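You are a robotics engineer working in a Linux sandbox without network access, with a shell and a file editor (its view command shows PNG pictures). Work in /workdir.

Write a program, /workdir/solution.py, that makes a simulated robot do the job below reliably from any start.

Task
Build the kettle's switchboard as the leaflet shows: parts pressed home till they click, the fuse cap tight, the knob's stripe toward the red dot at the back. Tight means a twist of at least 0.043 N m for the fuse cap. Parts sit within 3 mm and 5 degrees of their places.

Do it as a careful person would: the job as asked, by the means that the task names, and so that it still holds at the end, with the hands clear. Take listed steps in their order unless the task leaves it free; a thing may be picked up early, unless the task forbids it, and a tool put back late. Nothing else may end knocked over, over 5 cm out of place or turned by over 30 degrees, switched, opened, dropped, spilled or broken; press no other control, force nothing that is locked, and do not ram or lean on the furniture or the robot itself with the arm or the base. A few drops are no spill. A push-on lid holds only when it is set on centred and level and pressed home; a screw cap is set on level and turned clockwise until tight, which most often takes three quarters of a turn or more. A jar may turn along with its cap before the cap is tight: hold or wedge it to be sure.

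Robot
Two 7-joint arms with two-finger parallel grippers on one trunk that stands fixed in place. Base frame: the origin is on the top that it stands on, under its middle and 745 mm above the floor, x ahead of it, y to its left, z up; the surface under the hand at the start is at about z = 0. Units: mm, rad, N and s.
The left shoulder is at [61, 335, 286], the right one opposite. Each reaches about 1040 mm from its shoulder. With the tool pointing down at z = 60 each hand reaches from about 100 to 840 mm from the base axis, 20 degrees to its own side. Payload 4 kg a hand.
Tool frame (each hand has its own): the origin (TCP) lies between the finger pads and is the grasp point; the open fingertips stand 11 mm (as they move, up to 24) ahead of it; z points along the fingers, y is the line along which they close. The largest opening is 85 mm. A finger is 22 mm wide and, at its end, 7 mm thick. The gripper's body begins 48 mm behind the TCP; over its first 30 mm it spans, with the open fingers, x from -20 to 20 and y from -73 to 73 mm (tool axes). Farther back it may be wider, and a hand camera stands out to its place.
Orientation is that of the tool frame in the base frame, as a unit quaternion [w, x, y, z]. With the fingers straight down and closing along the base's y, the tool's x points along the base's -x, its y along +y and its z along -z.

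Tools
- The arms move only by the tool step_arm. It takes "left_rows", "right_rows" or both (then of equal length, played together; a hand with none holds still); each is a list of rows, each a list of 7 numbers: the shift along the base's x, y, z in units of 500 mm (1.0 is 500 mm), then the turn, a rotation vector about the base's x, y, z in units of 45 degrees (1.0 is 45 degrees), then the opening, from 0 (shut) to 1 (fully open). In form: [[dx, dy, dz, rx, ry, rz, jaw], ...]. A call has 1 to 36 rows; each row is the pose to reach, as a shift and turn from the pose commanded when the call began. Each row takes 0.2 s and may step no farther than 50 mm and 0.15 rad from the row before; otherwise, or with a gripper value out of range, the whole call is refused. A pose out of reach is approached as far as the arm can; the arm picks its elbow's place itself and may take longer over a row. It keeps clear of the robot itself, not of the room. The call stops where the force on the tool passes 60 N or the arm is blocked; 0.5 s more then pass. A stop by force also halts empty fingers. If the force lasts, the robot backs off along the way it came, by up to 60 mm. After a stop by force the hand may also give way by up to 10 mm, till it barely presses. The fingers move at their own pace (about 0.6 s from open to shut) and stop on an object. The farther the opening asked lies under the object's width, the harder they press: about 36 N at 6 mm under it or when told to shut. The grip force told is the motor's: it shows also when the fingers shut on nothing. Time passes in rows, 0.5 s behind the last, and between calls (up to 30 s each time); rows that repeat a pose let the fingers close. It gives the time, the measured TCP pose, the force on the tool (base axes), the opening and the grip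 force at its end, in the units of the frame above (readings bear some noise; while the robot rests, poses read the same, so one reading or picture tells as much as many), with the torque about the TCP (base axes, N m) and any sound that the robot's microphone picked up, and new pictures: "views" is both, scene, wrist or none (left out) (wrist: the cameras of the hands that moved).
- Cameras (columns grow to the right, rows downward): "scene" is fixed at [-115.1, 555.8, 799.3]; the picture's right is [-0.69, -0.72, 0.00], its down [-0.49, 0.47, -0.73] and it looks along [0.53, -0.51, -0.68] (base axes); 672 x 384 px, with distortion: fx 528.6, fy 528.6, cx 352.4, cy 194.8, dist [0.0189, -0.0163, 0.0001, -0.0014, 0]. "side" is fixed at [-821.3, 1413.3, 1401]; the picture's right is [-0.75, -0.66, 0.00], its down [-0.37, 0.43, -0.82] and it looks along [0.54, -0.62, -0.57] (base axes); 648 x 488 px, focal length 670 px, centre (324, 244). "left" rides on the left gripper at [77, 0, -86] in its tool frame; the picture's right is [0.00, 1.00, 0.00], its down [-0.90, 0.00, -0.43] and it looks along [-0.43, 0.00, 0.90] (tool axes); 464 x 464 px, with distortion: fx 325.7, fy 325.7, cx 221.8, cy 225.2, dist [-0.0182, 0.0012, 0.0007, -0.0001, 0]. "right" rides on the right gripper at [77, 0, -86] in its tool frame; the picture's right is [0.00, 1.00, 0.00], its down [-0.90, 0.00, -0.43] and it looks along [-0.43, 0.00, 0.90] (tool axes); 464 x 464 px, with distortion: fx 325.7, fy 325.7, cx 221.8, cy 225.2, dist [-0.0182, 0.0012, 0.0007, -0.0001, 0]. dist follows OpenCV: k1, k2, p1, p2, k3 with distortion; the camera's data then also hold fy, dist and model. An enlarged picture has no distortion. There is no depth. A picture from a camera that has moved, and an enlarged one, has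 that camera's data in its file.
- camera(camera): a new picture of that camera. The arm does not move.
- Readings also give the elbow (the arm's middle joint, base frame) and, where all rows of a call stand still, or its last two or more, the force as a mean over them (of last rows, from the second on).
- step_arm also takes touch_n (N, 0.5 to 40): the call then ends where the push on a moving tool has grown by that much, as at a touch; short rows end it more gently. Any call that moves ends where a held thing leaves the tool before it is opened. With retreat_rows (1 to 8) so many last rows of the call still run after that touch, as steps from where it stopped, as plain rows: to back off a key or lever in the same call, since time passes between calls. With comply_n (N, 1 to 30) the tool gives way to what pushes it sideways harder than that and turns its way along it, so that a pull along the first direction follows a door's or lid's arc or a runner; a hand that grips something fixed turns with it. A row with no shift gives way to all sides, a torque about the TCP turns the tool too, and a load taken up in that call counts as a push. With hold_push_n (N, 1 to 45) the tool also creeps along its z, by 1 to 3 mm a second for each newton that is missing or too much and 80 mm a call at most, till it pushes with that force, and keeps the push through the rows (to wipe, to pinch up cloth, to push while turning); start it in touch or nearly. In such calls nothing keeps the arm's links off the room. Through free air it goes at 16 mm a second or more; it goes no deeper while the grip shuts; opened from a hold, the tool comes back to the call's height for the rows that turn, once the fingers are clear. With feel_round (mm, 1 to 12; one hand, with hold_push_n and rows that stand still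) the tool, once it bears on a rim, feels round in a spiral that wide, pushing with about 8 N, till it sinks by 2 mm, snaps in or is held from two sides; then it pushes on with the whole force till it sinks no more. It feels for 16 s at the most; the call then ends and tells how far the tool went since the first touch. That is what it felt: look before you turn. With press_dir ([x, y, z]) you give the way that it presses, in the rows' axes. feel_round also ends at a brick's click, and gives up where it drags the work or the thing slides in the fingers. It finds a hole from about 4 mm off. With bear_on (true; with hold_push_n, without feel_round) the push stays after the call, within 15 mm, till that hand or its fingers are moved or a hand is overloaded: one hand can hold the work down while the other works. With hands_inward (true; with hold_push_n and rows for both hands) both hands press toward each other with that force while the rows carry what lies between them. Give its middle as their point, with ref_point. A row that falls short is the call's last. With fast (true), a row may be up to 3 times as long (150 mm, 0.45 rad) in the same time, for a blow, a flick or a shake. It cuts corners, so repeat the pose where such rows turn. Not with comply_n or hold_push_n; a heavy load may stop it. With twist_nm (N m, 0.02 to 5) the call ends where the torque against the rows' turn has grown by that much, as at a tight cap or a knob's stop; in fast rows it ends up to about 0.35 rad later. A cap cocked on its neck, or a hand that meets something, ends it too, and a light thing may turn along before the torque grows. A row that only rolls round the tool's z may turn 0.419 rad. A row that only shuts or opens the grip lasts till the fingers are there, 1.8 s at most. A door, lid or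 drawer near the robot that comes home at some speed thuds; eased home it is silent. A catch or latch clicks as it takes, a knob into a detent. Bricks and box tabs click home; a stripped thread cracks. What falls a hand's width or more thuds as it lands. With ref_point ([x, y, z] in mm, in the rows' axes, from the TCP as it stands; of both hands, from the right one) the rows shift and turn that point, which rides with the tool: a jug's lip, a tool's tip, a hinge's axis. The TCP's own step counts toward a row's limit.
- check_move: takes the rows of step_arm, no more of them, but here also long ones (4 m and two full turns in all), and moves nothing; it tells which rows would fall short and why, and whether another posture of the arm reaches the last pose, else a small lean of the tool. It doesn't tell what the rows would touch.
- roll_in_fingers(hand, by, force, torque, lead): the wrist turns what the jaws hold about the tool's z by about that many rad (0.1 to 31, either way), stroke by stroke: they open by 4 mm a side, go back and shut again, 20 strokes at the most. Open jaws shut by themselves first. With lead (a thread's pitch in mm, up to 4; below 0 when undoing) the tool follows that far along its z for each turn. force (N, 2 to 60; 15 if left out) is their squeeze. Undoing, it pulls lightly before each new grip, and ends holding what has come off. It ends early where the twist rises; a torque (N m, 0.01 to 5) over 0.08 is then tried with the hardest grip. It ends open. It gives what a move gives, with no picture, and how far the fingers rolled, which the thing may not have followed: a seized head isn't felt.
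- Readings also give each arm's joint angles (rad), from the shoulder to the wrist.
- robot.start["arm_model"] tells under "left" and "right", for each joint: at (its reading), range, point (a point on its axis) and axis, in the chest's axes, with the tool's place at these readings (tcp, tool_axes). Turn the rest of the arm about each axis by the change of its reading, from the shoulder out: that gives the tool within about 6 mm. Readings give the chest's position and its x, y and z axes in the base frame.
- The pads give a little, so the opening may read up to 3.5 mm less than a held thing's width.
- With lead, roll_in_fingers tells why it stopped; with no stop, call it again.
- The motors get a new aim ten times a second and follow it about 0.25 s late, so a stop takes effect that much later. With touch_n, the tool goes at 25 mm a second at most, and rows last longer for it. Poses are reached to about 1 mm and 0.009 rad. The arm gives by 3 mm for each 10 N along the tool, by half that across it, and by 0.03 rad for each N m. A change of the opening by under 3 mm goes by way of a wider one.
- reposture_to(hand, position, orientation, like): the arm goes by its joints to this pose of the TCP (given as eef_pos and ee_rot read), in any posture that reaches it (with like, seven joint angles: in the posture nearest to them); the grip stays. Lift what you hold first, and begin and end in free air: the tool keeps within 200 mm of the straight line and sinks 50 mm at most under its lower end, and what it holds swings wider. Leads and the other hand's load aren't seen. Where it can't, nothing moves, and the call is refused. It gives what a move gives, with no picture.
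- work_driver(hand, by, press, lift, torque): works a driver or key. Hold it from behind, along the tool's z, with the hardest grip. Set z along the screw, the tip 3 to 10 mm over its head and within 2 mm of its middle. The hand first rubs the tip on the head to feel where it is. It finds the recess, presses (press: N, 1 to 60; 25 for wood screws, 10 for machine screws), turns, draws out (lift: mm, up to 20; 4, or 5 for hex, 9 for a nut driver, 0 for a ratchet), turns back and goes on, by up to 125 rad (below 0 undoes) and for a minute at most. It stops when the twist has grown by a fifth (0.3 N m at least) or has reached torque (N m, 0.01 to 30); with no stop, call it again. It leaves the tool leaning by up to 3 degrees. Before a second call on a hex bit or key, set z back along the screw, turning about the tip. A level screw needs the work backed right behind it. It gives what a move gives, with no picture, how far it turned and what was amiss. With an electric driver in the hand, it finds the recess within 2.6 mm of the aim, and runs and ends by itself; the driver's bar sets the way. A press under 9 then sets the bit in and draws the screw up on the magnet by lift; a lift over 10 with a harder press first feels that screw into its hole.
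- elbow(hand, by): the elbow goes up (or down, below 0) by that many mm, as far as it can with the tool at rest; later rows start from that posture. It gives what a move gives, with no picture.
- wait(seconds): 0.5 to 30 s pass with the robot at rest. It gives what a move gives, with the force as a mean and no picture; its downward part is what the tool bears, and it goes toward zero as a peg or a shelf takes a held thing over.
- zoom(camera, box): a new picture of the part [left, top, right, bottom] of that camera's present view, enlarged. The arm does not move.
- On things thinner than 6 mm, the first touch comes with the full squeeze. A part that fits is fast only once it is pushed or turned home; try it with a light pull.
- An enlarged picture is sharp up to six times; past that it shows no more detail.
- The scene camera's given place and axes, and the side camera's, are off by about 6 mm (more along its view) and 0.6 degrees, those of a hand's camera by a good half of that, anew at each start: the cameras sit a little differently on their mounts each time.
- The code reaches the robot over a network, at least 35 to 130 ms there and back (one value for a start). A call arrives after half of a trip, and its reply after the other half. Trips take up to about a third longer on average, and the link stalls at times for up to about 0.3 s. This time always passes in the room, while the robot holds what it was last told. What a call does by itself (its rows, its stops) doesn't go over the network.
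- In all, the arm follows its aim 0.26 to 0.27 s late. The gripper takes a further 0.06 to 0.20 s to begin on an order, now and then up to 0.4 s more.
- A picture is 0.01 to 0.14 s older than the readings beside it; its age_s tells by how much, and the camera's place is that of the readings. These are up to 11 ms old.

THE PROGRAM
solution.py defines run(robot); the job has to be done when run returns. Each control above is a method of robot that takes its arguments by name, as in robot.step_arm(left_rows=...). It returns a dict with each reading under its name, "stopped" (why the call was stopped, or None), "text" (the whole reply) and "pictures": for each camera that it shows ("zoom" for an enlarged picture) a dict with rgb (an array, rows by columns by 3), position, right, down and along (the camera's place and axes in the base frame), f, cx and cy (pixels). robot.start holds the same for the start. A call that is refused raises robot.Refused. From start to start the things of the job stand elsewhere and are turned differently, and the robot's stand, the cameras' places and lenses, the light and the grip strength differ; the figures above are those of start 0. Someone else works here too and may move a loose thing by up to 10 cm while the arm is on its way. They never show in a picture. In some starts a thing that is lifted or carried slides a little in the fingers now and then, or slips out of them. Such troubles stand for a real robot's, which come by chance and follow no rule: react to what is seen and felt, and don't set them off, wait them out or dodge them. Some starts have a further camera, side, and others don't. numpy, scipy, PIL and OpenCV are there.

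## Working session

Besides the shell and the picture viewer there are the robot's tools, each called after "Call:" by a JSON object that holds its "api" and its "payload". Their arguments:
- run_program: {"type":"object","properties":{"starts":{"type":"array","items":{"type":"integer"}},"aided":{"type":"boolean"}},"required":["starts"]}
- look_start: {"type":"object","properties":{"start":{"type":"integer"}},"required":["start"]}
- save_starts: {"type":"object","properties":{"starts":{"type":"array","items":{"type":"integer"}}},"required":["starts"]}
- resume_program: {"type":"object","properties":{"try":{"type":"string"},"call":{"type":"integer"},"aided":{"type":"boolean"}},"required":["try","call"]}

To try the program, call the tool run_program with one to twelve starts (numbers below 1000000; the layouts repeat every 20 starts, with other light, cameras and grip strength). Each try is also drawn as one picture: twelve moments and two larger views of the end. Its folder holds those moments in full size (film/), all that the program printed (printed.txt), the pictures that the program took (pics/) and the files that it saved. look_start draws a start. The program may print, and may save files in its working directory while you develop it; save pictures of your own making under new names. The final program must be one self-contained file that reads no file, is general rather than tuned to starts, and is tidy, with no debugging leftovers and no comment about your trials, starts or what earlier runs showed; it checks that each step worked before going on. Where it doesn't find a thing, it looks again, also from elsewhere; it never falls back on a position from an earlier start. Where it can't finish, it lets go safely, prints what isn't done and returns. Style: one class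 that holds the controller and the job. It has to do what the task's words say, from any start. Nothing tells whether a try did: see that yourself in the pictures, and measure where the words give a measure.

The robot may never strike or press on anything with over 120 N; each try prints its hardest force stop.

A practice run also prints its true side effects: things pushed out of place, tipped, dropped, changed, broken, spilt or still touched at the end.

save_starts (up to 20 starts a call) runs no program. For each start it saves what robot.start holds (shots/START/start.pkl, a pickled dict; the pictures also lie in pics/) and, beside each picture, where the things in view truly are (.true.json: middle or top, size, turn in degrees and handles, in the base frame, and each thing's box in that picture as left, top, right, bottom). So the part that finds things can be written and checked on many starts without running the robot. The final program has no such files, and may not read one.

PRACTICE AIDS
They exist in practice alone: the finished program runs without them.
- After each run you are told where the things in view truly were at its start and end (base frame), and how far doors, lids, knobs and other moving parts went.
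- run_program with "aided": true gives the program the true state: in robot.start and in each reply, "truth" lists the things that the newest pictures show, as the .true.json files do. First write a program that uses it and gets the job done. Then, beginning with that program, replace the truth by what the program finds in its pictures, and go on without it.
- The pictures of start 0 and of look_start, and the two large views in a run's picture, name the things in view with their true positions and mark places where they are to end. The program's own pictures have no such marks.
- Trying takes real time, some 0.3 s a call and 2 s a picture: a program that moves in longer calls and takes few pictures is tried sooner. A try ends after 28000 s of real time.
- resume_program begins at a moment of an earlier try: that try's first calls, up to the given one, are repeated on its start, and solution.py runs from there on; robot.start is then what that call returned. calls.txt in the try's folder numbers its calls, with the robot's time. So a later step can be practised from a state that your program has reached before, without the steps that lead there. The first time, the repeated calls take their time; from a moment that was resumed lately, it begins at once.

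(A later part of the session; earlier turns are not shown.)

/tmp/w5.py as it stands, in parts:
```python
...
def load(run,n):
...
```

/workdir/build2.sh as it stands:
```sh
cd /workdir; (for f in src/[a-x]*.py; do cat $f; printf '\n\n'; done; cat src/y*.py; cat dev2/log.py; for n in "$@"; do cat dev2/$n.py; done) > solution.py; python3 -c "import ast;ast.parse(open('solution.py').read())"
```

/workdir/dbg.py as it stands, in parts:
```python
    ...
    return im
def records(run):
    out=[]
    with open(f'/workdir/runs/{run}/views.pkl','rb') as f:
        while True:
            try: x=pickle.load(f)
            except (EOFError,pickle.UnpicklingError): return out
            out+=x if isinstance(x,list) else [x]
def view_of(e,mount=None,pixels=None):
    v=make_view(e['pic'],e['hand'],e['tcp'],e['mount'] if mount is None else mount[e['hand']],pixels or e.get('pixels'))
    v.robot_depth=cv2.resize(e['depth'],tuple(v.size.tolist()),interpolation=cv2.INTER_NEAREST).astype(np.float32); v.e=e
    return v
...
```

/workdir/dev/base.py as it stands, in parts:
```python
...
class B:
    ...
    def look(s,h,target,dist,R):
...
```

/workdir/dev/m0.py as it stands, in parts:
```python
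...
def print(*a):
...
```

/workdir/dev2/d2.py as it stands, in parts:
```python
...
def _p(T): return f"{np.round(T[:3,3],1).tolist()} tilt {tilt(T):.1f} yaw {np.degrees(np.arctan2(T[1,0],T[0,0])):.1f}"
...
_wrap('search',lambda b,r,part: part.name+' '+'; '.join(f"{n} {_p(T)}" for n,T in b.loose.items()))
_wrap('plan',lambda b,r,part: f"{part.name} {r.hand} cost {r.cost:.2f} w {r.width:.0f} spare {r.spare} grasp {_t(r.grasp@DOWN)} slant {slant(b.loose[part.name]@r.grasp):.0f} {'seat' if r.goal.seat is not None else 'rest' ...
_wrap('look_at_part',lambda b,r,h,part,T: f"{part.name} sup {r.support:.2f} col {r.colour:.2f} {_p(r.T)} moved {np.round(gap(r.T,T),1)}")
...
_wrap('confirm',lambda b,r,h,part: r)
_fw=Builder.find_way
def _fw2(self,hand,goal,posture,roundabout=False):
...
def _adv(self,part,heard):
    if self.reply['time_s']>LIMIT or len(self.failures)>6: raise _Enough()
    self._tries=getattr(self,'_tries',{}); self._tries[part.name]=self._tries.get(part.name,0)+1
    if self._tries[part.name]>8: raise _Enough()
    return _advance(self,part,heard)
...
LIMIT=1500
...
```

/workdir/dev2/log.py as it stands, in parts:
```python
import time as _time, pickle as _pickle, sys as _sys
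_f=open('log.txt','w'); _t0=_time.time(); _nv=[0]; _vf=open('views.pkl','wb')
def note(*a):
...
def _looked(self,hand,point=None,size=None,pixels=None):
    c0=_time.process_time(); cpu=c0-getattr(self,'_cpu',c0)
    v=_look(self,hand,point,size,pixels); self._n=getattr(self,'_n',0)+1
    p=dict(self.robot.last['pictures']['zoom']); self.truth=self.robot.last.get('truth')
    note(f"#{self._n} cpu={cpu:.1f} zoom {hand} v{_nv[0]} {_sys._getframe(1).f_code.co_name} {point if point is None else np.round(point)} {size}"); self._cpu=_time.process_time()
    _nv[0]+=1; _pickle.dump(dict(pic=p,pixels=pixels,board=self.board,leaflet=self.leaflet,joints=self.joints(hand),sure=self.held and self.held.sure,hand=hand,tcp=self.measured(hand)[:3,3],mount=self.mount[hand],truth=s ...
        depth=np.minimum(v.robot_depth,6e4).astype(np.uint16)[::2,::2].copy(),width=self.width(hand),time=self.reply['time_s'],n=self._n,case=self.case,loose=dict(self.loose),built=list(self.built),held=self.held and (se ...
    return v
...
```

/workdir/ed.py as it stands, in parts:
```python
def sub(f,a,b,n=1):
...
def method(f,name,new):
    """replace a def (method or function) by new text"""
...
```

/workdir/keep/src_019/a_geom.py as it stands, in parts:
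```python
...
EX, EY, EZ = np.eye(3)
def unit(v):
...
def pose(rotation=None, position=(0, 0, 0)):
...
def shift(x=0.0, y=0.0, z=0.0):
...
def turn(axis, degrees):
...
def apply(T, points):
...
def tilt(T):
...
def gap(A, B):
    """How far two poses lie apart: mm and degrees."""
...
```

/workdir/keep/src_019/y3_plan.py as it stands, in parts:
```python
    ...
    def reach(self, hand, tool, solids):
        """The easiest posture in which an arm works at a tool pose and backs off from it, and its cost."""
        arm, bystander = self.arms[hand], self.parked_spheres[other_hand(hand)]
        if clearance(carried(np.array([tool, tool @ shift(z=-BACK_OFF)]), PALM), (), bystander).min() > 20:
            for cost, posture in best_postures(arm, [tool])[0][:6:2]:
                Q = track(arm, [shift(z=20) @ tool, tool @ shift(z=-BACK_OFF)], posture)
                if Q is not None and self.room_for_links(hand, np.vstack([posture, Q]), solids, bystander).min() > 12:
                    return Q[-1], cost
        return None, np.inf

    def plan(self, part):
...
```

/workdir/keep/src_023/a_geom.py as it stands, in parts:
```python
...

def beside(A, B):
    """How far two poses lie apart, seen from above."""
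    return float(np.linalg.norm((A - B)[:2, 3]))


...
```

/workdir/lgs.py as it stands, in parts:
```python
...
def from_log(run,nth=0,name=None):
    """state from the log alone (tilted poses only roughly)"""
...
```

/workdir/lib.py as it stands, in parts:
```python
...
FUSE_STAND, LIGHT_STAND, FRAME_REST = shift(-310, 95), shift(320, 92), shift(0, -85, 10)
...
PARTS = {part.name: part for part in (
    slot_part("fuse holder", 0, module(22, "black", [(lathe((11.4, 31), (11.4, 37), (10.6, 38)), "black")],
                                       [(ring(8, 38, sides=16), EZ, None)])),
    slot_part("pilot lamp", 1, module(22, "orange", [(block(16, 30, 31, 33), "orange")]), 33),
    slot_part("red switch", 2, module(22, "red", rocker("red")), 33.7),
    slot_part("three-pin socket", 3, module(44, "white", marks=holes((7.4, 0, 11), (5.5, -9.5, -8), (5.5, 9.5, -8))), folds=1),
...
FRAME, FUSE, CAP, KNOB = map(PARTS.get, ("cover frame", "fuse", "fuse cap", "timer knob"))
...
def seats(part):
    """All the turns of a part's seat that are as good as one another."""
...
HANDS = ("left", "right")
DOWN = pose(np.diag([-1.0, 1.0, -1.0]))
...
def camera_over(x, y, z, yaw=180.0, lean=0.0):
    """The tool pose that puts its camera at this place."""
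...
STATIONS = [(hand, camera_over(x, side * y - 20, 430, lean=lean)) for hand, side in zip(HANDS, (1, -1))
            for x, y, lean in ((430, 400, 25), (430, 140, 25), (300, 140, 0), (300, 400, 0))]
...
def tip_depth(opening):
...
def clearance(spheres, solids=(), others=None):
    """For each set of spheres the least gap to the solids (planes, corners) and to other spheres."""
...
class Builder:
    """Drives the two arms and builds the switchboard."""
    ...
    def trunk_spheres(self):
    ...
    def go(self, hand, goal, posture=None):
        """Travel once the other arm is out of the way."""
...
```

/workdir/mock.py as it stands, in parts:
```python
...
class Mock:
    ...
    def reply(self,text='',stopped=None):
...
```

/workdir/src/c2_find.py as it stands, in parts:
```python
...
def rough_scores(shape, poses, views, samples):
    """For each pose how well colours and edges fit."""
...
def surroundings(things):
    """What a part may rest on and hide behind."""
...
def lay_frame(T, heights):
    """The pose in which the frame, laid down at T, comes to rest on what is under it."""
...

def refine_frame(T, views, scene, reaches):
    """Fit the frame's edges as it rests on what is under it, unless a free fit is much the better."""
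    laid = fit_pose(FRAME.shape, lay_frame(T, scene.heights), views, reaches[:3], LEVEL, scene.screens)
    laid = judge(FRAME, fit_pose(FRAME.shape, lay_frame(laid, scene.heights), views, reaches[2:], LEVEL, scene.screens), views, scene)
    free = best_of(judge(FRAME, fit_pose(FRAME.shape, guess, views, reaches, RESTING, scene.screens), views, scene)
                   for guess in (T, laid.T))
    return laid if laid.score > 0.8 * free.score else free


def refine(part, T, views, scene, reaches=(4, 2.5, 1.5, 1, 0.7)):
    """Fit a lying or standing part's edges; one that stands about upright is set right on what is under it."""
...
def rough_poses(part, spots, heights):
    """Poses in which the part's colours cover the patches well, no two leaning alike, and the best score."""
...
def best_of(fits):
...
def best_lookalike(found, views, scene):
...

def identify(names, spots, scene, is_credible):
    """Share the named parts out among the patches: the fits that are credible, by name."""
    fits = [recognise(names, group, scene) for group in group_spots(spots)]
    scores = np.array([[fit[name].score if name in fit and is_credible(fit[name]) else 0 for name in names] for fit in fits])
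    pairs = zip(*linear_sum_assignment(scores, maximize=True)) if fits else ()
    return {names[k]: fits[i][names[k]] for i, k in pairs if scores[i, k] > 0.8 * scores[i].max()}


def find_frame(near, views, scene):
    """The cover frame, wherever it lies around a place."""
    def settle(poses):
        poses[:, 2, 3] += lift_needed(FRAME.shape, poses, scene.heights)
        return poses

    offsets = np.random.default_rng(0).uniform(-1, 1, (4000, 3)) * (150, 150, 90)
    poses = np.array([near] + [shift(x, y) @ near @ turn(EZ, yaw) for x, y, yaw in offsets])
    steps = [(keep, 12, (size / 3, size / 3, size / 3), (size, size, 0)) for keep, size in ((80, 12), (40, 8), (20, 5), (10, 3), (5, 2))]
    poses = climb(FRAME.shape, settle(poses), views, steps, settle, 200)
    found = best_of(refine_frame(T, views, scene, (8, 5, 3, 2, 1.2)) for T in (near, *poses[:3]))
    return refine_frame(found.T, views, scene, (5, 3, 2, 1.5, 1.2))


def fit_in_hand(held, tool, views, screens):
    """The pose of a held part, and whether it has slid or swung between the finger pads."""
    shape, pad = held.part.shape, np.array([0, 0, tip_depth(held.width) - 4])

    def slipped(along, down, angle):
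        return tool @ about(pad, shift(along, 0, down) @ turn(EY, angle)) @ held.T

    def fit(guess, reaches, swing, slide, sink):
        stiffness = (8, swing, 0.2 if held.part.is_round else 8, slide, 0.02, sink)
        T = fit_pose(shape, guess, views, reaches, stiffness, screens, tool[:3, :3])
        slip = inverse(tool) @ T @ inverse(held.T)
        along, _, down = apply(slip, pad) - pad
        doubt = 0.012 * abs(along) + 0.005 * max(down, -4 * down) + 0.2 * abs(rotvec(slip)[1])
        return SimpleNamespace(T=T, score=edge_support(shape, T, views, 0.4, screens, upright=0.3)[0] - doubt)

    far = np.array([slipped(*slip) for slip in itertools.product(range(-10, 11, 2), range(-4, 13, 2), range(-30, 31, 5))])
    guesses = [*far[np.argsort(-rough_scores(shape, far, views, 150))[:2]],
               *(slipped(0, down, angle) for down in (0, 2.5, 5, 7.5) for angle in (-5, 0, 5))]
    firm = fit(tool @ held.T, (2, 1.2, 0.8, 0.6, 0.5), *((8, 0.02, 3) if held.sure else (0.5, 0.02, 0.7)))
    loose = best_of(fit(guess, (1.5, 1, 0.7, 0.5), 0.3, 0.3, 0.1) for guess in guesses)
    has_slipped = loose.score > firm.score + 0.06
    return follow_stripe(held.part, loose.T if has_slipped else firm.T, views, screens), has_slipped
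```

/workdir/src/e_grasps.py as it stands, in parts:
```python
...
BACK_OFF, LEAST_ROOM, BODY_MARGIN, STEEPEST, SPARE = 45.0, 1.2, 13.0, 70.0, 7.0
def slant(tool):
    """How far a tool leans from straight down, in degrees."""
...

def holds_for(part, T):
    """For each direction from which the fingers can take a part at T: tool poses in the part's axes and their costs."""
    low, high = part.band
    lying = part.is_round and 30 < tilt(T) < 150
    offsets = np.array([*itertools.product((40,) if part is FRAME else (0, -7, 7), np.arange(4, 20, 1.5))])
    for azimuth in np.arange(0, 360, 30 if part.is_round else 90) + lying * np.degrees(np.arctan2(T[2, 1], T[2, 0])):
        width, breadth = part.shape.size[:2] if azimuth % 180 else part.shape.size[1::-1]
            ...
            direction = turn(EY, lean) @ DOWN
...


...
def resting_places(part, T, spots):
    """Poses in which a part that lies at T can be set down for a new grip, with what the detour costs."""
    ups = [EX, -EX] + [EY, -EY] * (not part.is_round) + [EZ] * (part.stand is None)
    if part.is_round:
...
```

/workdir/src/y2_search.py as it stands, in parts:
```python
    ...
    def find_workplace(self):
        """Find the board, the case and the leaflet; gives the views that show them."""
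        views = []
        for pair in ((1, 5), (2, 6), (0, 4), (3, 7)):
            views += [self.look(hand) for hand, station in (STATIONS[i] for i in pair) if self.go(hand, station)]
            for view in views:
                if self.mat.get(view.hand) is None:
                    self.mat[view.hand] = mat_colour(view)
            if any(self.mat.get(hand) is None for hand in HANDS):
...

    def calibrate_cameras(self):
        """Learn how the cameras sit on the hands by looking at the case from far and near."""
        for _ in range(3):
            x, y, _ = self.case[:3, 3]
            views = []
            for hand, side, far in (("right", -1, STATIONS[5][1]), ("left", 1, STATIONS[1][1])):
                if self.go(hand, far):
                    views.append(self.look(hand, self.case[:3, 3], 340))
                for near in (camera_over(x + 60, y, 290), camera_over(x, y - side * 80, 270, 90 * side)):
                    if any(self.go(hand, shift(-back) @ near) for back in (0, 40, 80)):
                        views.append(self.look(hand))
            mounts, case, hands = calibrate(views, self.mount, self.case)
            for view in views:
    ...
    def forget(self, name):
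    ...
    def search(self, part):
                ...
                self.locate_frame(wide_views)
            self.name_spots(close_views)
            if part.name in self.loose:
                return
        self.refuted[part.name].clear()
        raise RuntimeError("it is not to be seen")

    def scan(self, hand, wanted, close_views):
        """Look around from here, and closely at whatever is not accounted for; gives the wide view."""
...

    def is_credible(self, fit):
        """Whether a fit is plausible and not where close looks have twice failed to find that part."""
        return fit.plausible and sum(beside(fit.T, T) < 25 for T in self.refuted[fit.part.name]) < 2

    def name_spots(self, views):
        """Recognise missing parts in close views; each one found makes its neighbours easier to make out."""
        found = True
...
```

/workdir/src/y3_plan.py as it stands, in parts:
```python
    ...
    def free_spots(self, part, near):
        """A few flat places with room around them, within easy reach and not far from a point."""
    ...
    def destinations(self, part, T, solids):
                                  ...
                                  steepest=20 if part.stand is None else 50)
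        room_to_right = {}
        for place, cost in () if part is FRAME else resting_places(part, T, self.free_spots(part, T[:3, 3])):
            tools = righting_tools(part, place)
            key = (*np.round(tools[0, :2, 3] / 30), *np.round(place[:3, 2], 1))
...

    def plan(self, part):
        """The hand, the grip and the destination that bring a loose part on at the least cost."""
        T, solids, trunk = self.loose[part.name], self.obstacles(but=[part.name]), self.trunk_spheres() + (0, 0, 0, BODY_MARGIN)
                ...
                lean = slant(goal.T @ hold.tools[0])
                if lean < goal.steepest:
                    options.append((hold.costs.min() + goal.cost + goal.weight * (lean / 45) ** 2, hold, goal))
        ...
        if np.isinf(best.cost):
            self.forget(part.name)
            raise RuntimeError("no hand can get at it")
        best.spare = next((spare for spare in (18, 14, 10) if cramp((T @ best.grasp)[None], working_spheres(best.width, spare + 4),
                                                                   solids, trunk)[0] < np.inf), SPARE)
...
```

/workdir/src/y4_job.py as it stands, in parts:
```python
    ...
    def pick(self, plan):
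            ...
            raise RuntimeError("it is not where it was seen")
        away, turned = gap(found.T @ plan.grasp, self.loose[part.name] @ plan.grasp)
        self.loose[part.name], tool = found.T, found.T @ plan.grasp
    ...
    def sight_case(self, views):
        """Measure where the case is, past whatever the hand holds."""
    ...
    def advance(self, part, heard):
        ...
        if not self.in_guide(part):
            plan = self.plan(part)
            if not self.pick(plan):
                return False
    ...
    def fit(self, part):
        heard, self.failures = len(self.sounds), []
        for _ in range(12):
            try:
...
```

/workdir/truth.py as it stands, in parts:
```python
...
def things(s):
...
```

```bash
cd /workdir && cat > /tmp/e13.py <<'E'
from ed import *
method('e_grasps.py','holds_for','''def gripping_faces(part, T):
    """Where the fingers can close on a part at T: the pose between two faces, their distance and sides, and if it is a makeshift."""
    (low, high), size, corners = part.band, part.shape.size, part.shape.corners
    lying = part.is_round and 30 < tilt(T) < 150
    for azimuth in np.arange(0, 360, 30 if part.is_round else 90) + lying * np.degrees(np.arctan2(T[2, 1], T[2, 0])):
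        width, breadth = size[:2] if azimuth % 180 else size[1::-1]
        yield turn(EZ, azimuth) @ shift(z=(low + high) / 2), width, (6 if part.is_round else breadth, high - low), False
    for side in (-1, 1):
        if part is FRAME:
            for azimuth in (0, 180):
                yield turn(EZ, azimuth) @ shift(0, side * 25.3, high / 2), 9.4, (size[0], high), True
        else:
            top = np.ptp(corners[corners[:, 2] > size[2] - 3.5, :2], axis=0)
            yield shift(z=size[2] / 2) @ turn(EX, side * 90), size[2], top, True


def holds_for(part, T):
    """For each direction from which the fingers can take a part at T: tool poses in the part's axes and their costs."""
    slides, depths = np.array([*itertools.product((40,) if part is FRAME else (0, -7, 7), np.arange(4, 20, 1.5))]).T
    for between, width, (breadth, height), is_makeshift in gripping_faces(part, T):
        face = np.array([(x, 0, z) for x in np.arange(0.5, breadth) - breadth / 2 for z in np.arange(0.5, height) - height / 2])
        for lean in (0,) if part is FRAME else range(-180, 180, 15):
            direction = turn(EY, lean) @ DOWN
            if width > 70 or slant(T @ between @ direction) > STEEPEST:
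                continue
            x, _, z = (face @ direction[:3, :3]).T
            tips = z.min() - 0.5 + depths
            covered = ((np.abs(x - slides[:, None]) <= 11) & (z < tips[:, None] - 1)).sum(1)
            costs = np.where(covered > 12, -0.5 * np.log(covered / 200 + 1e-6), np.inf) + 0.015 * np.abs(slides - slides[0])
            tools = [between @ direction @ shift(slide, 0, tip - tip_depth(width)) for slide, tip in zip(slides, tips)]
            yield SimpleNamespace(width=width, costs=costs + 3 * is_makeshift, tools=np.array(tools), is_makeshift=is_makeshift)
''')
sub('src/e_grasps.py','ups = [EX, -EX] + [EY, -EY]','ups = [EX, -EX, -EZ] + [EY, -EY]')
sub('src/a_geom.py','''def beside(''','''def spun_like(T, other):
    """A pose turned about its own z till it is most like the other."""
    R = T[:3, :3].T @ other[:3, :3]
    return T @ turn(EZ, np.degrees(np.arctan2(R[1, 0] - R[0, 1], R[0, 0] + R[1, 1])))


def beside(''')
sub('src/y3_plan.py','''        room_to_right = {}
        for place, cost in () if part is FRAME else resting_places(part, T, self.free_spots(part, T[:3, 3])):
''','''        room_to_right, rests = {}, [(self.board @ FRAME_REST @ seat, 3) for seat in seats(FRAME)]
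        for place, cost in rests if part is FRAME else resting_places(part, T, self.free_spots(part, T[:3, 3])):
''')
sub('src/y3_plan.py','''    def plan(self, part):
        """The hand, the grip and the destination that bring a loose part on at the least cost."""''','''    def plan(self, part, to_seat=True):
        """The hand, the grip and the destination that bring a loose part on at the least cost; None if there are none."""''')
sub('src/y3_plan.py','''                if lean < goal.steepest:''','''                if lean < goal.steepest and (goal.seat is None or to_seat and not hold.is_makeshift):''')
sub('src/y3_plan.py','''            self.forget(part.name)
            raise RuntimeError("no hand can get at it")
''','''            return None
''')
s=open('src/y3_plan.py').read()
open('src/y3_plan.py','w').write(s+'''
    def plan_room(self, part):
        """A plan that takes a neighbour away from a part that no hand gets at."""
        points = apply(self.loose[part.name], part.shape.points)
        gaps = {name: np.linalg.norm(points - apply(T, PARTS[name].shape.middle), axis=1).min()
                for name, T in self.loose.items() if name not in (part.name, FRAME.name, FUSE.name)}
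        for name in sorted(gaps, key=gaps.get):
            plan = gaps[name] < 65 and self.plan(PARTS[name], to_seat=False)
            if plan:
                return plan
        self.refuted[part.name].append(self.loose[part.name])
        self.forget(part.name)
        raise RuntimeError("no hand can get at it")
''')
sub('src/y4_job.py','plan = self.plan(part)\n','plan = self.plan(part) or self.plan_room(part)\n')
sub('src/y4_job.py','''        away, turned = gap(found.T @ plan.grasp''','''        if part.is_round and (plan.goal.seat is None or not part.folds):
            found.T = spun_like(found.T, self.loose[part.name])
        away, turned = gap(found.T @ plan.grasp''')
sub('src/y4_job.py','for _ in range(12):','for _ in range(20):')
# frame from afar
sub('src/c2_find.py','''def refine_frame(T, views, scene, reaches):''','''def refine_frame(T, views, scene, reaches, doubt=0.8):''')
sub('src/c2_find.py','laid.score > 0.8 * free.score','laid.score > doubt * free.score')
sub('src/c2_find.py','(8, 5, 3, 2, 1.2)) for T in (near','(8, 5, 3, 2, 1.2), 0.5) for T in (near')
sub('src/c2_find.py','(5, 3, 2, 1.5, 1.2))','(5, 3, 2, 1.5, 1.2), 0.5)')
# the case
sub('src/y2_search.py','''            x, y, _ = self.case[:3, 3]
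            views = []
            for hand, side, far in (("right", -1, STATIONS[5][1]), ("left", 1, STATIONS[1][1])):
                if self.go(hand, far):
                    views.append(self.look(hand, self.case[:3, 3], 340))
                for near in (camera_over(x + 60, y, 290), camera_over(x, y - side * 80, 270, 90 * side)):
                    if any(self.go(hand, shift(-back) @ near) for back in (0, 40, 80)):
                        views.append(self.look(hand))
''','''            views = []
            for hand, station in (STATIONS[5], STATIONS[1]):
                if self.go(hand, station):
                    views.append(self.look(hand, self.case[:3, 3], 340))
                views += self.look_at_case(hand)
''')
sub('src/y2_search.py','''    def calibrate_cameras(self):''','''    def look_at_case(self, hand):
        """Two pictures of the case from near by."""
        (x, y, _), side = self.case[:3, 3], 1 if hand == "left" else -1
        return [self.look(hand) for station in (camera_over(x + 60, y, 290), camera_over(x, y - side * 80, 270, 90 * side))
                if any(self.go(hand, shift(-back) @ station) for back in (0, 40, 80))]

    def calibrate_cameras(self):''')
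sub('src/y2_search.py','''            self.name_spots(close_views)
            if part.name in self.loose:
                return
''','''            self.name_spots(close_views)
            if stations is rounds[0] and part.name in self.last_seen.keys() - self.loose:
                self.search_case(part)
            if part.name in self.loose:
                return
''')
sub('src/y2_search.py','''    def scan(self''','''    def search_case(self, part):
        """Look whether a part that was last near the case has come to lie on it, where its colours do not give it away."""
        if part is not FRAME and beside(self.last_seen[part.name], self.case) < 200:
            views = self.look_at_case(min(HANDS, key=self.is_parked))
            self.sight_case(views)
            found = find_on_case(part, self.case, views, surroundings(self.things()))
            if found.support > 0.5 and self.is_credible(found):
                self.loose[part.name] = found.T

    def scan(self''')
sub('src/c2_find.py','''def fit_in_hand(''','''def find_on_case(part, case, views, scene):
    """The best fit of a part that lies anywhere on top of the case."""
    guesses = []
    for x in range(-120, 121, 30):
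        point, size = apply(case, (x, 0, 15)), np.linalg.norm(part.shape.size) + 24
        spots = [SimpleNamespace(point=point, size=size, view=view, ray=unit(point - view.T[:3, 3])) for view in views]
        guesses += list(rough_poses(part, spots, scene.heights)[0])
    guesses = np.array(guesses)[np.argsort(-rough_scores(part.shape, np.array(guesses), views, 200))[:8]]
    return best_lookalike(best_of(refine(part, T, views, scene) for T in guesses), views, scene)


def fit_in_hand(''')
method('y2_search.py','is_credible','''    def is_credible(self, fit):
        """Whether a fit is plausible, clear of the robot's trunk, and not where that part has twice been sought in vain."""
        corners = apply(fit.T, fit.part.shape.corners)
        return (fit.plausible and clearance(np.c_[corners, np.zeros(len(corners))], (), self.trunk_spheres()) > -8
                and sum(beside(fit.T, T) < 25 for T in self.refuted[fit.part.name]) < 2)
''')
# logger
sub('dev2/log.py',"_vf=open('views.pkl','wb')","_vfs=[open('views00.pkl','wb')]")
sub('dev2/log.py',"    _nv[0]+=1; _pickle","    if _vfs[-1].tell()>30e6: _vfs[-1].close(); _vfs.append(open(f'views{len(_vfs):02d}.pkl','wb'))\n    _vf=_vfs[-1]\n    _nv[0]+=1; _pickle")
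sub('dev2/log.py',"lambda b,r,part: f\"{part.name} {r.hand} cost","lambda b,r,part,**k: f\"{part.name} none\" if r is None else f\"{part.name} {r.hand} cost")
sub('dev2/log.py',"if self.reply['time_s']>LIMIT or len(self.failures)>6:","if self.reply['time_s']>LIMIT:")
sub('dev2/log.py',"self._tries[part.name]>8","self._tries[part.name]>10")
sub('dev2/log.py',"_fw=Builder.find_way","""_foc=find_on_case
def find_on_case(part,*a):
    r=_foc(part,*a); note('>> find_on_case',f"{part.name} sup {r.support:.2f} col {r.colour:.2f} {_p(r.T)}"); return r
_fw=Builder.find_way""")
s=open('dbg.py').read()
a=s.index('def records'); b=s.index('def view_of')
open('dbg.py','w').write(s[:a]+'''def records(run):
    out=[]
    for name in sorted(glob.glob(f'/workdir/runs/{run}/views*.pkl')):
        with open(name,'rb') as f:
            while True:
                try: x=pickle.load(f)
                except (EOFError,pickle.UnpicklingError): break
                out+=x if isinstance(x,list) else [x]
    return out
'''+s[b:])
E
mkdir -p keep/src_028 && cp src/*.py keep/src_028/ && sh py.sh /tmp/e13.py && cat > /tmp/p3.py <<'E'
from lgs import *
from lgs import _p
def lying(middle,top,t,up=1):
    z=unit(np.r_[unit(top)*np.sin(np.radians(t)),np.cos(np.radians(t))]); y=unit(np.cross(z,EZ))*up; return np.c_[np.cross(y,z),y,z]
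def chain_(b,name):
    part=PARTS[name]; b.failures=[]
    for k in range(5):
        t=time.time()
        try: p=b.plan(part) or b.plan_room(part)
        except RuntimeError as e: print('   ',e,f"{time.time()-t:.1f}s"); return False
        print('   ',p.part.name,p.hand,f"cost {p.cost:.1f} w {p.width:.0f} slant {slant(b.loose[p.part.name]@p.grasp):.0f}->{slant(p.goal.T@p.grasp):.0f}",'seat' if p.goal.seat is not None else 'rest',_p(p.goal.T),f"{time.time()-t:.1f}s",flush=True)
        if p.goal.seat is not None: b.built.append(name); del b.loose[name]; return True
        b.loose[p.part.name]=shift(z=-.6)@p.goal.T
if __name__=='__main__':
    b=from_log('028_start19')
    b.loose['fuse holder']=pose(lying(None,(-8.6,17.1),84),(161.6,336.9,9.1)); b.loose['pilot lamp']=pose(lying(None,(-15,4.5),84),(123.1,-12.5,9))
    b.loose['cover frame']=b.board@FRAME_REST
    chain_(b,'fuse holder'); chain_(b,'pilot lamp')
    for sgn in (1,-1):
        b=from_log('028_start12',1); b.loose['fuse holder']=shift(358.4,132.2,47.1)@turn(EZ,147)@turn(EY,sgn*166); print(apply(b.loose['fuse holder'],PARTS['fuse holder'].shape.middle))
        chain_(b,'fuse holder')
    b=from_log('028_start5',0,'cover frame'); b.built=list(PARTS)[:7]; sc=surroundings(b.things(but=['cover frame']))
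    b.loose['cover frame']=lay_frame(shift(239,-114.5)@turn(EZ,-88),sc.heights); print(_p(b.loose['cover frame'])); chain_(b,'cover frame')
E
timeout 570 sh py.sh /tmp/p3.py
```

```text
Traceback (most recent call last):
  File "<string>", line 1, in <module>
    import sys; sys.argv=sys.argv[1:]; sys.path.insert(0,'/workdir'); exec(compile(open(sys.argv[0]).read(),sys.argv[0],'exec'))
                                                                      ~~~~^^^^^^^^^^^^^^^^^^^^^^^^^^^^^^^^^^^^^^^^^^^^^^^^^^^^^^
  File "/tmp/e13.py", line 142, in <module>
    sub('dev2/log.py',"lambda b,r,part: f\"{part.name} {r.hand} cost","lambda b,r,part,**k: f\"{part.name} none\" if r is None else f\"{part.name} {r.hand} cost")
    ~~~^^^^^^^^^^^^^^^^^^^^^^^^^^^^^^^^^^^^^^^^^^^^^^^^^^^^^^^^^^^^^^^^^^^^^^^^^^^^^^^^^^^^^^^^^^^^^^^^^^^^^^^^^^^^^^^^^^^^^^^^^^^^^^^^^^^^^^^^^^^^^^^^^^^^^^^^^^^
  File "/workdir/ed.py", line 3, in sub
    s=open(f).read(); assert s.count(a)>=1,(f,a); assert n==0 or s.count(a)==n,(f,a,s.count(a)); open(f,'w').write(s.replace(a,b))
                             ^^^^^^^^^^^^^
AssertionError: ('dev2/log.py', 'lambda b,r,part: f"{part.name} {r.hand} cost')
Traceback (most recent call last):
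  File "<string>", line 1, in <module>
    import sys; sys.argv=sys.argv[1:]; sys.path.insert(0,'/workdir'); exec(compile(open(sys.argv[0]).read(),sys.argv[0],'exec'))
                                                                                   ~~~~^^^^^^^^^^^^^
FileNotFoundError: [Errno 2] No such file or directory: '/tmp/p3.py'
```

```bash
cd /workdir && ls && wc -l src/*.py && cat build2.sh && cat dev2/log.py && ls dev2 && tail -40 /tmp/e13.py
```

```text
build2.sh
build_dev.sh
dbg.py
dev
dev2
ed.py
keep
lg.sh
lgs.py
lib.py
log.txt
meas.py
mock.py
mont.py
pics
plot_layouts.py
py.sh
runs
shots
sm.sh
solution.py
src
st.py
start0
truth.py
   200 src/a_geom.py
   113 src/b_things.py
   190 src/c1_pictures.py
   425 src/c2_find.py
   235 src/d_arm.py
    87 src/e_grasps.py
   241 src/y1_control.py
   204 src/y2_search.py
    94 src/y3_plan.py
   338 src/y4_job.py
  2127 total
cd /workdir; (for f in src/[a-x]*.py; do cat $f; printf '\n\n'; done; cat src/y*.py; cat dev2/log.py; for n in "$@"; do cat dev2/$n.py; done) > solution.py; python3 -c "import ast;ast.parse(open('solution.py').read())"

import time as _time, pickle as _pickle, sys as _sys
_f=open('log.txt','w'); _t0=_time.time(); _nv=[0]; _vfs=[open('views00.pkl','wb')]
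def note(*a):
    _f.write(' '.join(map(str,a))+'\n'); _f.flush()
np.set_printoptions(precision=2,suppress=True,linewidth=200)
_order=Builder.order
def _logged(self,control,**a):
    c0=_time.process_time(); cpu=c0-getattr(self,'_cpu',c0)
    f=_sys._getframe(1); names=[]
    while f and len(names)<6: names.append(f.f_code.co_name); f=f.f_back
    who='<'.join([n for n in names if n not in('follow','move','<genexpr>','<module>','run')][:2])
    try: ok=_order(self,control,**a)
    except Exception as e:
        note('REFUSED',control,who,str(e)[:300]); raise
    r=self.reply; self._n=getattr(self,'_n',0)+1
    h=a.get('hand') or a.get('camera') or ('left' if 'left_rows' in a else 'right')
    extra={k:v for k,v in a.items() if k not in('left_rows','right_rows','hand','camera','position','orientation','like')}
    rows=len(a.get(h+'_rows',[]))
    txt=' | '.join(l for l in r['text'].split('\n') if l and not l.startswith(('left_','right_','chest','time_s','head pan')) and 'joints allow' not in l) if control!='zoom' else ''
    if control=='zoom': note(f"#{self._n} t={r['time_s']} cpu={cpu:.1f} zoom {h} v{_nv[0]} {who}")
    else: note(f"#{self._n} t={r['time_s']} cpu={cpu:.1f} {control[:4]} {h} {rows} {who} {extra or ''} p={r[h+'_eef_pos']} F={r[h+'_force']} M={r[h+'_torque']} w={r[h+'_width']} q={np.round(r[h+'_joint angles'],1).tolist()} {txt[:260]}")
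    self._cpu=_time.process_time()
    return ok
def _depth():
    n=0; f=_sys._getframe()
    while f: n+=1; f=f.f_back
    return n-1
Builder.order=_logged
_look=Builder.look
class _Tap:
    def __init__(self,robot): self._r=robot; self.last=None
    def __getattr__(self,n): return getattr(self._r,n)
    def zoom(self,**a):
        self.last=self._r.zoom(**a); return self.last
_init=Builder.__init__
def _init2(self,robot): _init(self,_Tap(robot))
Builder.__init__=_init2
def _looked(self,hand,point=None,size=None,pixels=None):
    c0=_time.process_time(); cpu=c0-getattr(self,'_cpu',c0)
    v=_look(self,hand,point,size,pixels); self._n=getattr(self,'_n',0)+1
    p=dict(self.robot.last['pictures']['zoom']); self.truth=self.robot.last.get('truth')
    note(f"#{self._n} cpu={cpu:.1f} zoom {hand} v{_nv[0]} {_sys._getframe(1).f_code.co_name} {point if point is None else np.round(point)} {size}"); self._cpu=_time.process_time()
    if _vfs[-1].tell()>30e6: _vfs[-1].close(); _vfs.append(open(f'views{len(_vfs):02d}.pkl','wb'))
    _vf=_vfs[-1]
    _nv[0]+=1; _pickle.dump(dict(pic=p,pixels=pixels,board=self.board,leaflet=self.leaflet,joints=self.joints(hand),sure=self.held and self.held.sure,hand=hand,tcp=self.measured(hand)[:3,3],mount=self.mount[hand],truth=self.truth,point=point,size=size,who=_sys._getframe(1).f_code.co_name,
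        depth=np.minimum(v.robot_depth,6e4).astype(np.uint16)[::2,::2].copy(),width=self.width(hand),time=self.reply['time_s'],n=self._n,case=self.case,loose=dict(self.loose),built=list(self.built),held=self.held and (self.held.part.name,self.held.T)),_vf); _vf.flush()
    return v
Builder.look=_looked
def dump():
    import resource
    note('real',round(_time.time()-_t0),'rss',resource.getrusage(0).ru_maxrss//1024)
big.py
cal.py
d1.py
d2.py
d3.py
drop.py
log.py
x1.py
sub('src/c2_find.py','''def fit_in_hand(''','''def find_on_case(part, case, views, scene):
    """The best fit of a part that lies anywhere on top of the case."""
    guesses = []
    for x in range(-120, 121, 30):
        point, size = apply(case, (x, 0, 15)), np.linalg.norm(part.shape.size) + 24
        spots = [SimpleNamespace(point=point, size=size, view=view, ray=unit(point - view.T[:3, 3])) for view in views]
        guesses += list(rough_poses(part, spots, scene.heights)[0])
    guesses = np.array(guesses)[np.argsort(-rough_scores(part.shape, np.array(guesses), views, 200))[:8]]
    return best_lookalike(best_of(refine(part, T, views, scene) for T in guesses), views, scene)


def fit_in_hand(''')
method('y2_search.py','is_credible','''    def is_credible(self, fit):
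        """Whether a fit is plausible, clear of the robot's trunk, and not where that part has twice been sought in vain."""
        corners = apply(fit.T, fit.part.shape.corners)
        return (fit.plausible and clearance(np.c_[corners, np.zeros(len(corners))], (), self.trunk_spheres()) > -8
                and sum(beside(fit.T, T) < 25 for T in self.refuted[fit.part.name]) < 2)
''')
# logger
sub('dev2/log.py',"_vf=open('views.pkl','wb')","_vfs=[open('views00.pkl','wb')]")
sub('dev2/log.py',"    _nv[0]+=1; _pickle","    if _vfs[-1].tell()>30e6: _vfs[-1].close(); _vfs.append(open(f'views{len(_vfs):02d}.pkl','wb'))\n    _vf=_vfs[-1]\n    _nv[0]+=1; _pickle")
sub('dev2/log.py',"lambda b,r,part: f\"{part.name} {r.hand} cost","lambda b,r,part,**k: f\"{part.name} none\" if r is None else f\"{part.name} {r.hand} cost")
sub('dev2/log.py',"if self.reply['time_s']>LIMIT or len(self.failures)>6:","if self.reply['time_s']>LIMIT:")
sub('dev2/log.py',"self._tries[part.name]>8","self._tries[part.name]>10")
sub('dev2/log.py',"_fw=Builder.find_way","""_foc=find_on_case
def find_on_case(part,*a):
    r=_foc(part,*a); note('>> find_on_case',f"{part.name} sup {r.support:.2f} col {r.colour:.2f} {_p(r.T)}"); return r
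_fw=Builder.find_way""")
s=open('dbg.py').read()
a=s.index('def records'); b=s.index('def view_of')
open('dbg.py','w').write(s[:a]+'''def records(run):
    out=[]
    for name in sorted(glob.glob(f'/workdir/runs/{run}/views*.pkl')):
        with open(name,'rb') as f:
            while True:
                try: x=pickle.load(f)
                except (EOFError,pickle.UnpicklingError): break
                out+=x if isinstance(x,list) else [x]
    return out
'''+s[b:])
```

```bash
cd /workdir && cat dev2/d2.py && echo ------- && cat dev2/drop.py && echo ------ && cat dbg.py lgs.py st.py ed.py sm.sh lg.sh py.sh
```

```text
_print=print
def print(*a):
    note('PRINT',*a); _print(*a); e=_sys.exc_info()[1]
    if e is not None and type(e) is not RuntimeError and a[0]!='dev limit':
        import traceback; note(traceback.format_exc())
def _wrap(name,show):
    f=getattr(Builder,name)
    def g(self,*a,**k):
        r=f(self,*a,**k)
        try: note('>>',name,show(self,r,*a,**k))
        except Exception as e: note('>>',name,'?',repr(e))
        return r
    setattr(Builder,name,g)
def _p(T): return f"{np.round(T[:3,3],1).tolist()} tilt {tilt(T):.1f} yaw {np.degrees(np.arctan2(T[1,0],T[0,0])):.1f}"
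def _t(T): return f"{np.round(T[:3,3],2).tolist()} r{np.round(np.degrees(rotvec(T)),1).tolist()}"
_wrap('survey',lambda b,r: f"board {_p(b.board)} case {_p(b.case)} leaflet {_p(b.leaflet)}")
_wrap('search',lambda b,r,part: part.name+' '+'; '.join(f"{n} {_p(T)}" for n,T in b.loose.items()))
_wrap('plan',lambda b,r,part: f"{part.name} {r.hand} cost {r.cost:.2f} w {r.width:.0f} spare {r.spare} grasp {_t(r.grasp@DOWN)} slant {slant(b.loose[part.name]@r.grasp):.0f} {'seat' if r.goal.seat is not None else 'rest'} {_p(r.goal.T)}")
_wrap('look_at_part',lambda b,r,h,part,T: f"{part.name} sup {r.support:.2f} col {r.colour:.2f} {_p(r.T)} moved {np.round(gap(r.T,T),1)}")
_wrap('sight_held',lambda b,r,v: f"{_t(DOWN@b.held.T)} sure {b.held.sure} at {_p(b.measured(b.held.hand)@b.held.T)}")
_wrap('sight_case',lambda b,r,v: f"{r} {np.round(b.case[:3,3],2)} {np.degrees(np.arctan2(b.case[1,0],b.case[0,0])):.2f}")
_wrap('fit',lambda b,r,part: f"========== {part.name} done")
_wrap('fit_in_place',lambda b,r,part,places,v: f"{part.name} sup {r.support:.2f} col {r.colour:.2f} {_p(inverse(places[0])@r.T)}")
_wrap('confirm',lambda b,r,h,part: r)
_fw=Builder.find_way
def _fw2(self,hand,goal,posture,roundabout=False):
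    r=_fw(self,hand,goal,posture,roundabout)
    if r is None or r[1]: note('>> find_way',hand,'NONE' if r is None else f"swings {len(r[1])}",_p(self.aim[hand]),'->',_p(goal))
    if r is None:
        d={k:v for k,v in self.__dict__.items() if k not in('robot','troubles','lenses','reply','held')}; d['reply']={k:v for k,v in self.reply.items() if k!='pictures'}
        _pickle.dump((d,self.held and (self.held.part.name,self.held.T,self.held.hand),hand,goal,posture),open(f'way{self._n}.pkl','wb'))
    return r
Builder.find_way=_fw2
_reckon=Builder.reckon
def _reck(self,hand,path,arrived):
    r=_reckon(self,hand,path,arrived); M=self.measured(hand); A=path[-1] if arrived else r
    _f.seek(_f.tell()-1); note(f" e={np.round(M[:3,3]-A[:3,3],1).tolist()}"); return r
Builder.reckon=_reck
class _Enough(Exception): pass
_advance=Builder.advance
def _adv(self,part,heard):
    if self.reply['time_s']>LIMIT or len(self.failures)>6: raise _Enough()
    self._tries=getattr(self,'_tries',{}); self._tries[part.name]=self._tries.get(part.name,0)+1
    if self._tries[part.name]>8: raise _Enough()
    return _advance(self,part,heard)
Builder.advance=_adv
LIMIT=1500
def run(robot):
    try: Builder(robot).build()
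    except _Enough: print('dev limit')
    except BaseException:
        import traceback; note(traceback.format_exc()); raise
    finally: dump()
-------

LIMIT=2600
_follow=Builder.follow
def _dropping(self,hand,path,**o):
    f=_sys._getframe(1); names=[]
    while f: names.append(f.f_code.co_name); f=f.f_back
    if not hasattr(self,'_todrop'):
        self._rng=np.random.default_rng(int(abs(self.robot.start['left_eef_pos'][0]*10+self.robot.start['pictures']['left']['rgb'].mean()*1000)))
        self._todrop={list(PARTS)[self._rng.integers(7)],'fuse',*self._rng.choice(['cover frame','fuse cap','timer knob','night light'],3,replace=False)}
        note('todrop',self._todrop)
    if self.held and self.held.part.name in self._todrop and names[0]=='travel' and 'insert' in names and len(path)>=1:
        self._todrop.discard(self.held.part.name); k=int(self._rng.integers(1,len(path)+1))
        _follow(self,hand,path[:k]); note('>> DROP',self.held.part.name,_p(self.measured(hand)@self.held.T))
        self.opening[hand]=min(85,self.held.width+14); _follow(self,hand,[self.aim[hand]]*4)
        self.opening[hand]=0; _follow(self,hand,[self.aim[hand]]*4)
        return False
    return _follow(self,hand,path,**o)
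Builder.follow=_dropping
------
import sys,pickle,glob,time
src=''.join(open(f).read()+'\n\n' for f in sorted(glob.glob('/workdir/src/[a-x]*.py')))+''.join(open(f).read() for f in sorted(glob.glob('/workdir/src/y*.py')))
open('/workdir/lib.py','w').write(src)
sys.path.insert(0,'/workdir')
from lib import *
from mont import mont
np.set_printoptions(precision=3,suppress=True,linewidth=170)
def overlay(view,items,k=2,gain=1.3,label=None):
    im=cv2.resize((255*(view.tone[:,:,::-1]/255.)**(1/gain)).astype(np.uint8),None,fx=k,fy=k,interpolation=cv2.INTER_CUBIC)
    for shape,T in items:
        idx,rim=seen_edges(shape,T,view)
        uv,_=project(view,apply(T,shape.points[idx]))
        for p in uv: cv2.circle(im,(int(((p[0]+.5)*k-.5)*16),int(((p[1]+.5)*k-.5)*16)),int(8*k+8),(255,0,255),-1,cv2.LINE_AA,4)
    if label: cv2.putText(im,label,(4,int(28*k)),0,.9*k,(0,255,255),int(2*k))
    return im
def records(run):
    out=[]
    with open(f'/workdir/runs/{run}/views.pkl','rb') as f:
        while True:
            try: x=pickle.load(f)
            except (EOFError,pickle.UnpicklingError): return out
            out+=x if isinstance(x,list) else [x]
def view_of(e,mount=None,pixels=None):
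    v=make_view(e['pic'],e['hand'],e['tcp'],e['mount'] if mount is None else mount[e['hand']],pixels or e.get('pixels'))
    v.robot_depth=cv2.resize(e['depth'],tuple(v.size.tolist()),interpolation=cv2.INTER_NEAREST).astype(np.float32); v.e=e
    return v
def truths(R):
    d={}
    for e in R:
        for t in e['truth'] or []: d.setdefault(t['name'],t)
    return d
DATA=[22,24,27,28,30,31,32,33,34,35,37,39]
def mats(R):
    m={}
    for e in R[:8]:
        if m.get(e['hand']) is None: m[e['hand']]=mat_colour(view_of(e))
    return m
def shaded(e,m):
    v=view_of(e); read_shades(v,m[e['hand']]); return v
from st import *
from st import _p
import re
def P_(a,t,y): return a,t,y
def from_log(run,nth=0,name=None):
    """state from the log alone (tilted poses only roughly)"""
    s=int(run.split('start')[1]); st=pickle.load(open(f'/workdir/shots/{s%20}/start.pkl','rb'))
    b=Builder(SimpleNamespace(start=st,Refused=ValueError)); L=open(f'/workdir/runs/{run}/log.txt').read().split('\n')
    pat=r'(\[.*?\]) tilt (\S+) yaw ([-\d.]+)'
    b.board,b.case,b.leaflet=[shift(*eval(a))@turn(EZ,float(y)) for a,t,y in re.findall(pat,[x for x in L if x.startswith('>> survey')][0])]
    l=[x for x in L if x.startswith('>> search'+(' '+name if name else ''))][nth]
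    for n in PARTS:
        m=re.findall(n+' '+pat,l)
        if m: a,t,y=m[-1]; b.loose[n]=shift(*eval(a))@turn(EZ,float(y))@turn(EY,float(t))
    b.reply=dict(st)
    for h in HANDS: put(b,h,PARKED[h])
    return b
from dbg import *
import lib,re
def state(run,R,v):
    s=int(run.split('start')[1]); st=pickle.load(open(f'/workdir/shots/{s%20}/start.pkl','rb'))
    b=Builder(SimpleNamespace(start=st,Refused=ValueError))
    l=[x for x in open(f'/workdir/runs/{run}/log.txt') if x.startswith('>> survey')][0]
    P=[shift(*eval(a))@turn(EZ,float(y)) for a,y in re.findall(r'(\[.*?\]) tilt \S+ yaw (\S+)',l)]
    e=R[v]; b.board,b.leaflet=P[0],P[2]; b.case=e['case']; b.loose=dict(e['loose']); b.built=list(e['built'])
    b.reply=dict(st)
    for h in HANDS: put(b,h,PARKED[h])
    return b
def put(b,h,T,q=None):
    q=best_postures(b.arms[h],T)[0][0] if q is None else solve_joints(b.arms[h],T[None],np.array(q)[None],0)[0][0]
    x,y,z,w=Rotation.from_matrix(T[:3,:3]).as_quat()
    b.reply.update({h+'_eef_pos':T[:3,3].tolist(),h+'_ee_rot':[w,x,y,z],h+'_joint angles':q.tolist()}); b.aim[h]=T
def _p(T): return f"{np.round(T[:3,3]).tolist()} tilt {tilt(T):.0f} yaw {np.degrees(np.arctan2(T[1,0],T[0,0])):.0f}"
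def sub(f,a,b,n=1):
    f='/workdir/src/'+f if not f.startswith(('src','/','dev')) else f
    s=open(f).read(); assert s.count(a)>=1,(f,a); assert n==0 or s.count(a)==n,(f,a,s.count(a)); open(f,'w').write(s.replace(a,b))
def method(f,name,new):
    """replace a def (method or function) by new text"""
    import re
    f='/workdir/src/'+f; s=open(f).read()
    m=re.search(r'^( *)def '+name+r'\(',s,re.M); ind=m.group(1)
    e=re.search(r'\n\n+(?= {0,%d}[^ \n])'%len(ind),s[m.end():])
    end=m.end()+e.start() if e else len(s.rstrip('\n'))
    new=new.strip('\n')
    if not new: open(f,'w').write(s[:m.start()]+s[end:].lstrip('\n')); return
    open(f,'w').write(s[:m.start()]+new+s[end:])
# usage: sm.sh run part-regex : summary lines while fitting matching parts
awk -v pat="$2" 'BEGIN{n=split("fuse holder,pilot lamp,red switch,three-pin socket,white switch,two-pin socket,timer unit,cover frame,fuse,fuse cap,timer knob,night light,end",P,",");k=1} /^#/{c=$1} {if (P[k] ~ pat && /^>>|PRINT|REFUSED|Error|File/) print c,$0} /fit ====/{k++}' runs/$1/log.txt | grep -v "sight_case True" | uniq | sed -e 's/, /,/g' -e 's/>> //' | cut -c1-${3:-170}
# usage: lg.sh run from to
sed -e 's/ q=\[[^]]*\]//' -e 's/ M=\[[^]]*\]//' -e 's/cpu=0\.[0-9] //' -e "s/{'touch_n': \([0-9.]*\)}/T\1/" -e 's/move_exactly/mx/' -e 's/step //' -e 's/, /,/g' runs/$1/log.txt | grep -v 'zoom' | awk -v a=$2 -v b=$3 '/^#/{n=substr($1,2)+0} n>=a&&n<=b' | cut -c1-${4:-220}
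cd /workdir; python3 -c "import sys; sys.argv=sys.argv[1:]; sys.path.insert(0,'/workdir'); exec(compile(open(sys.argv[0]).read(),sys.argv[0],'exec'))" "$@"
```

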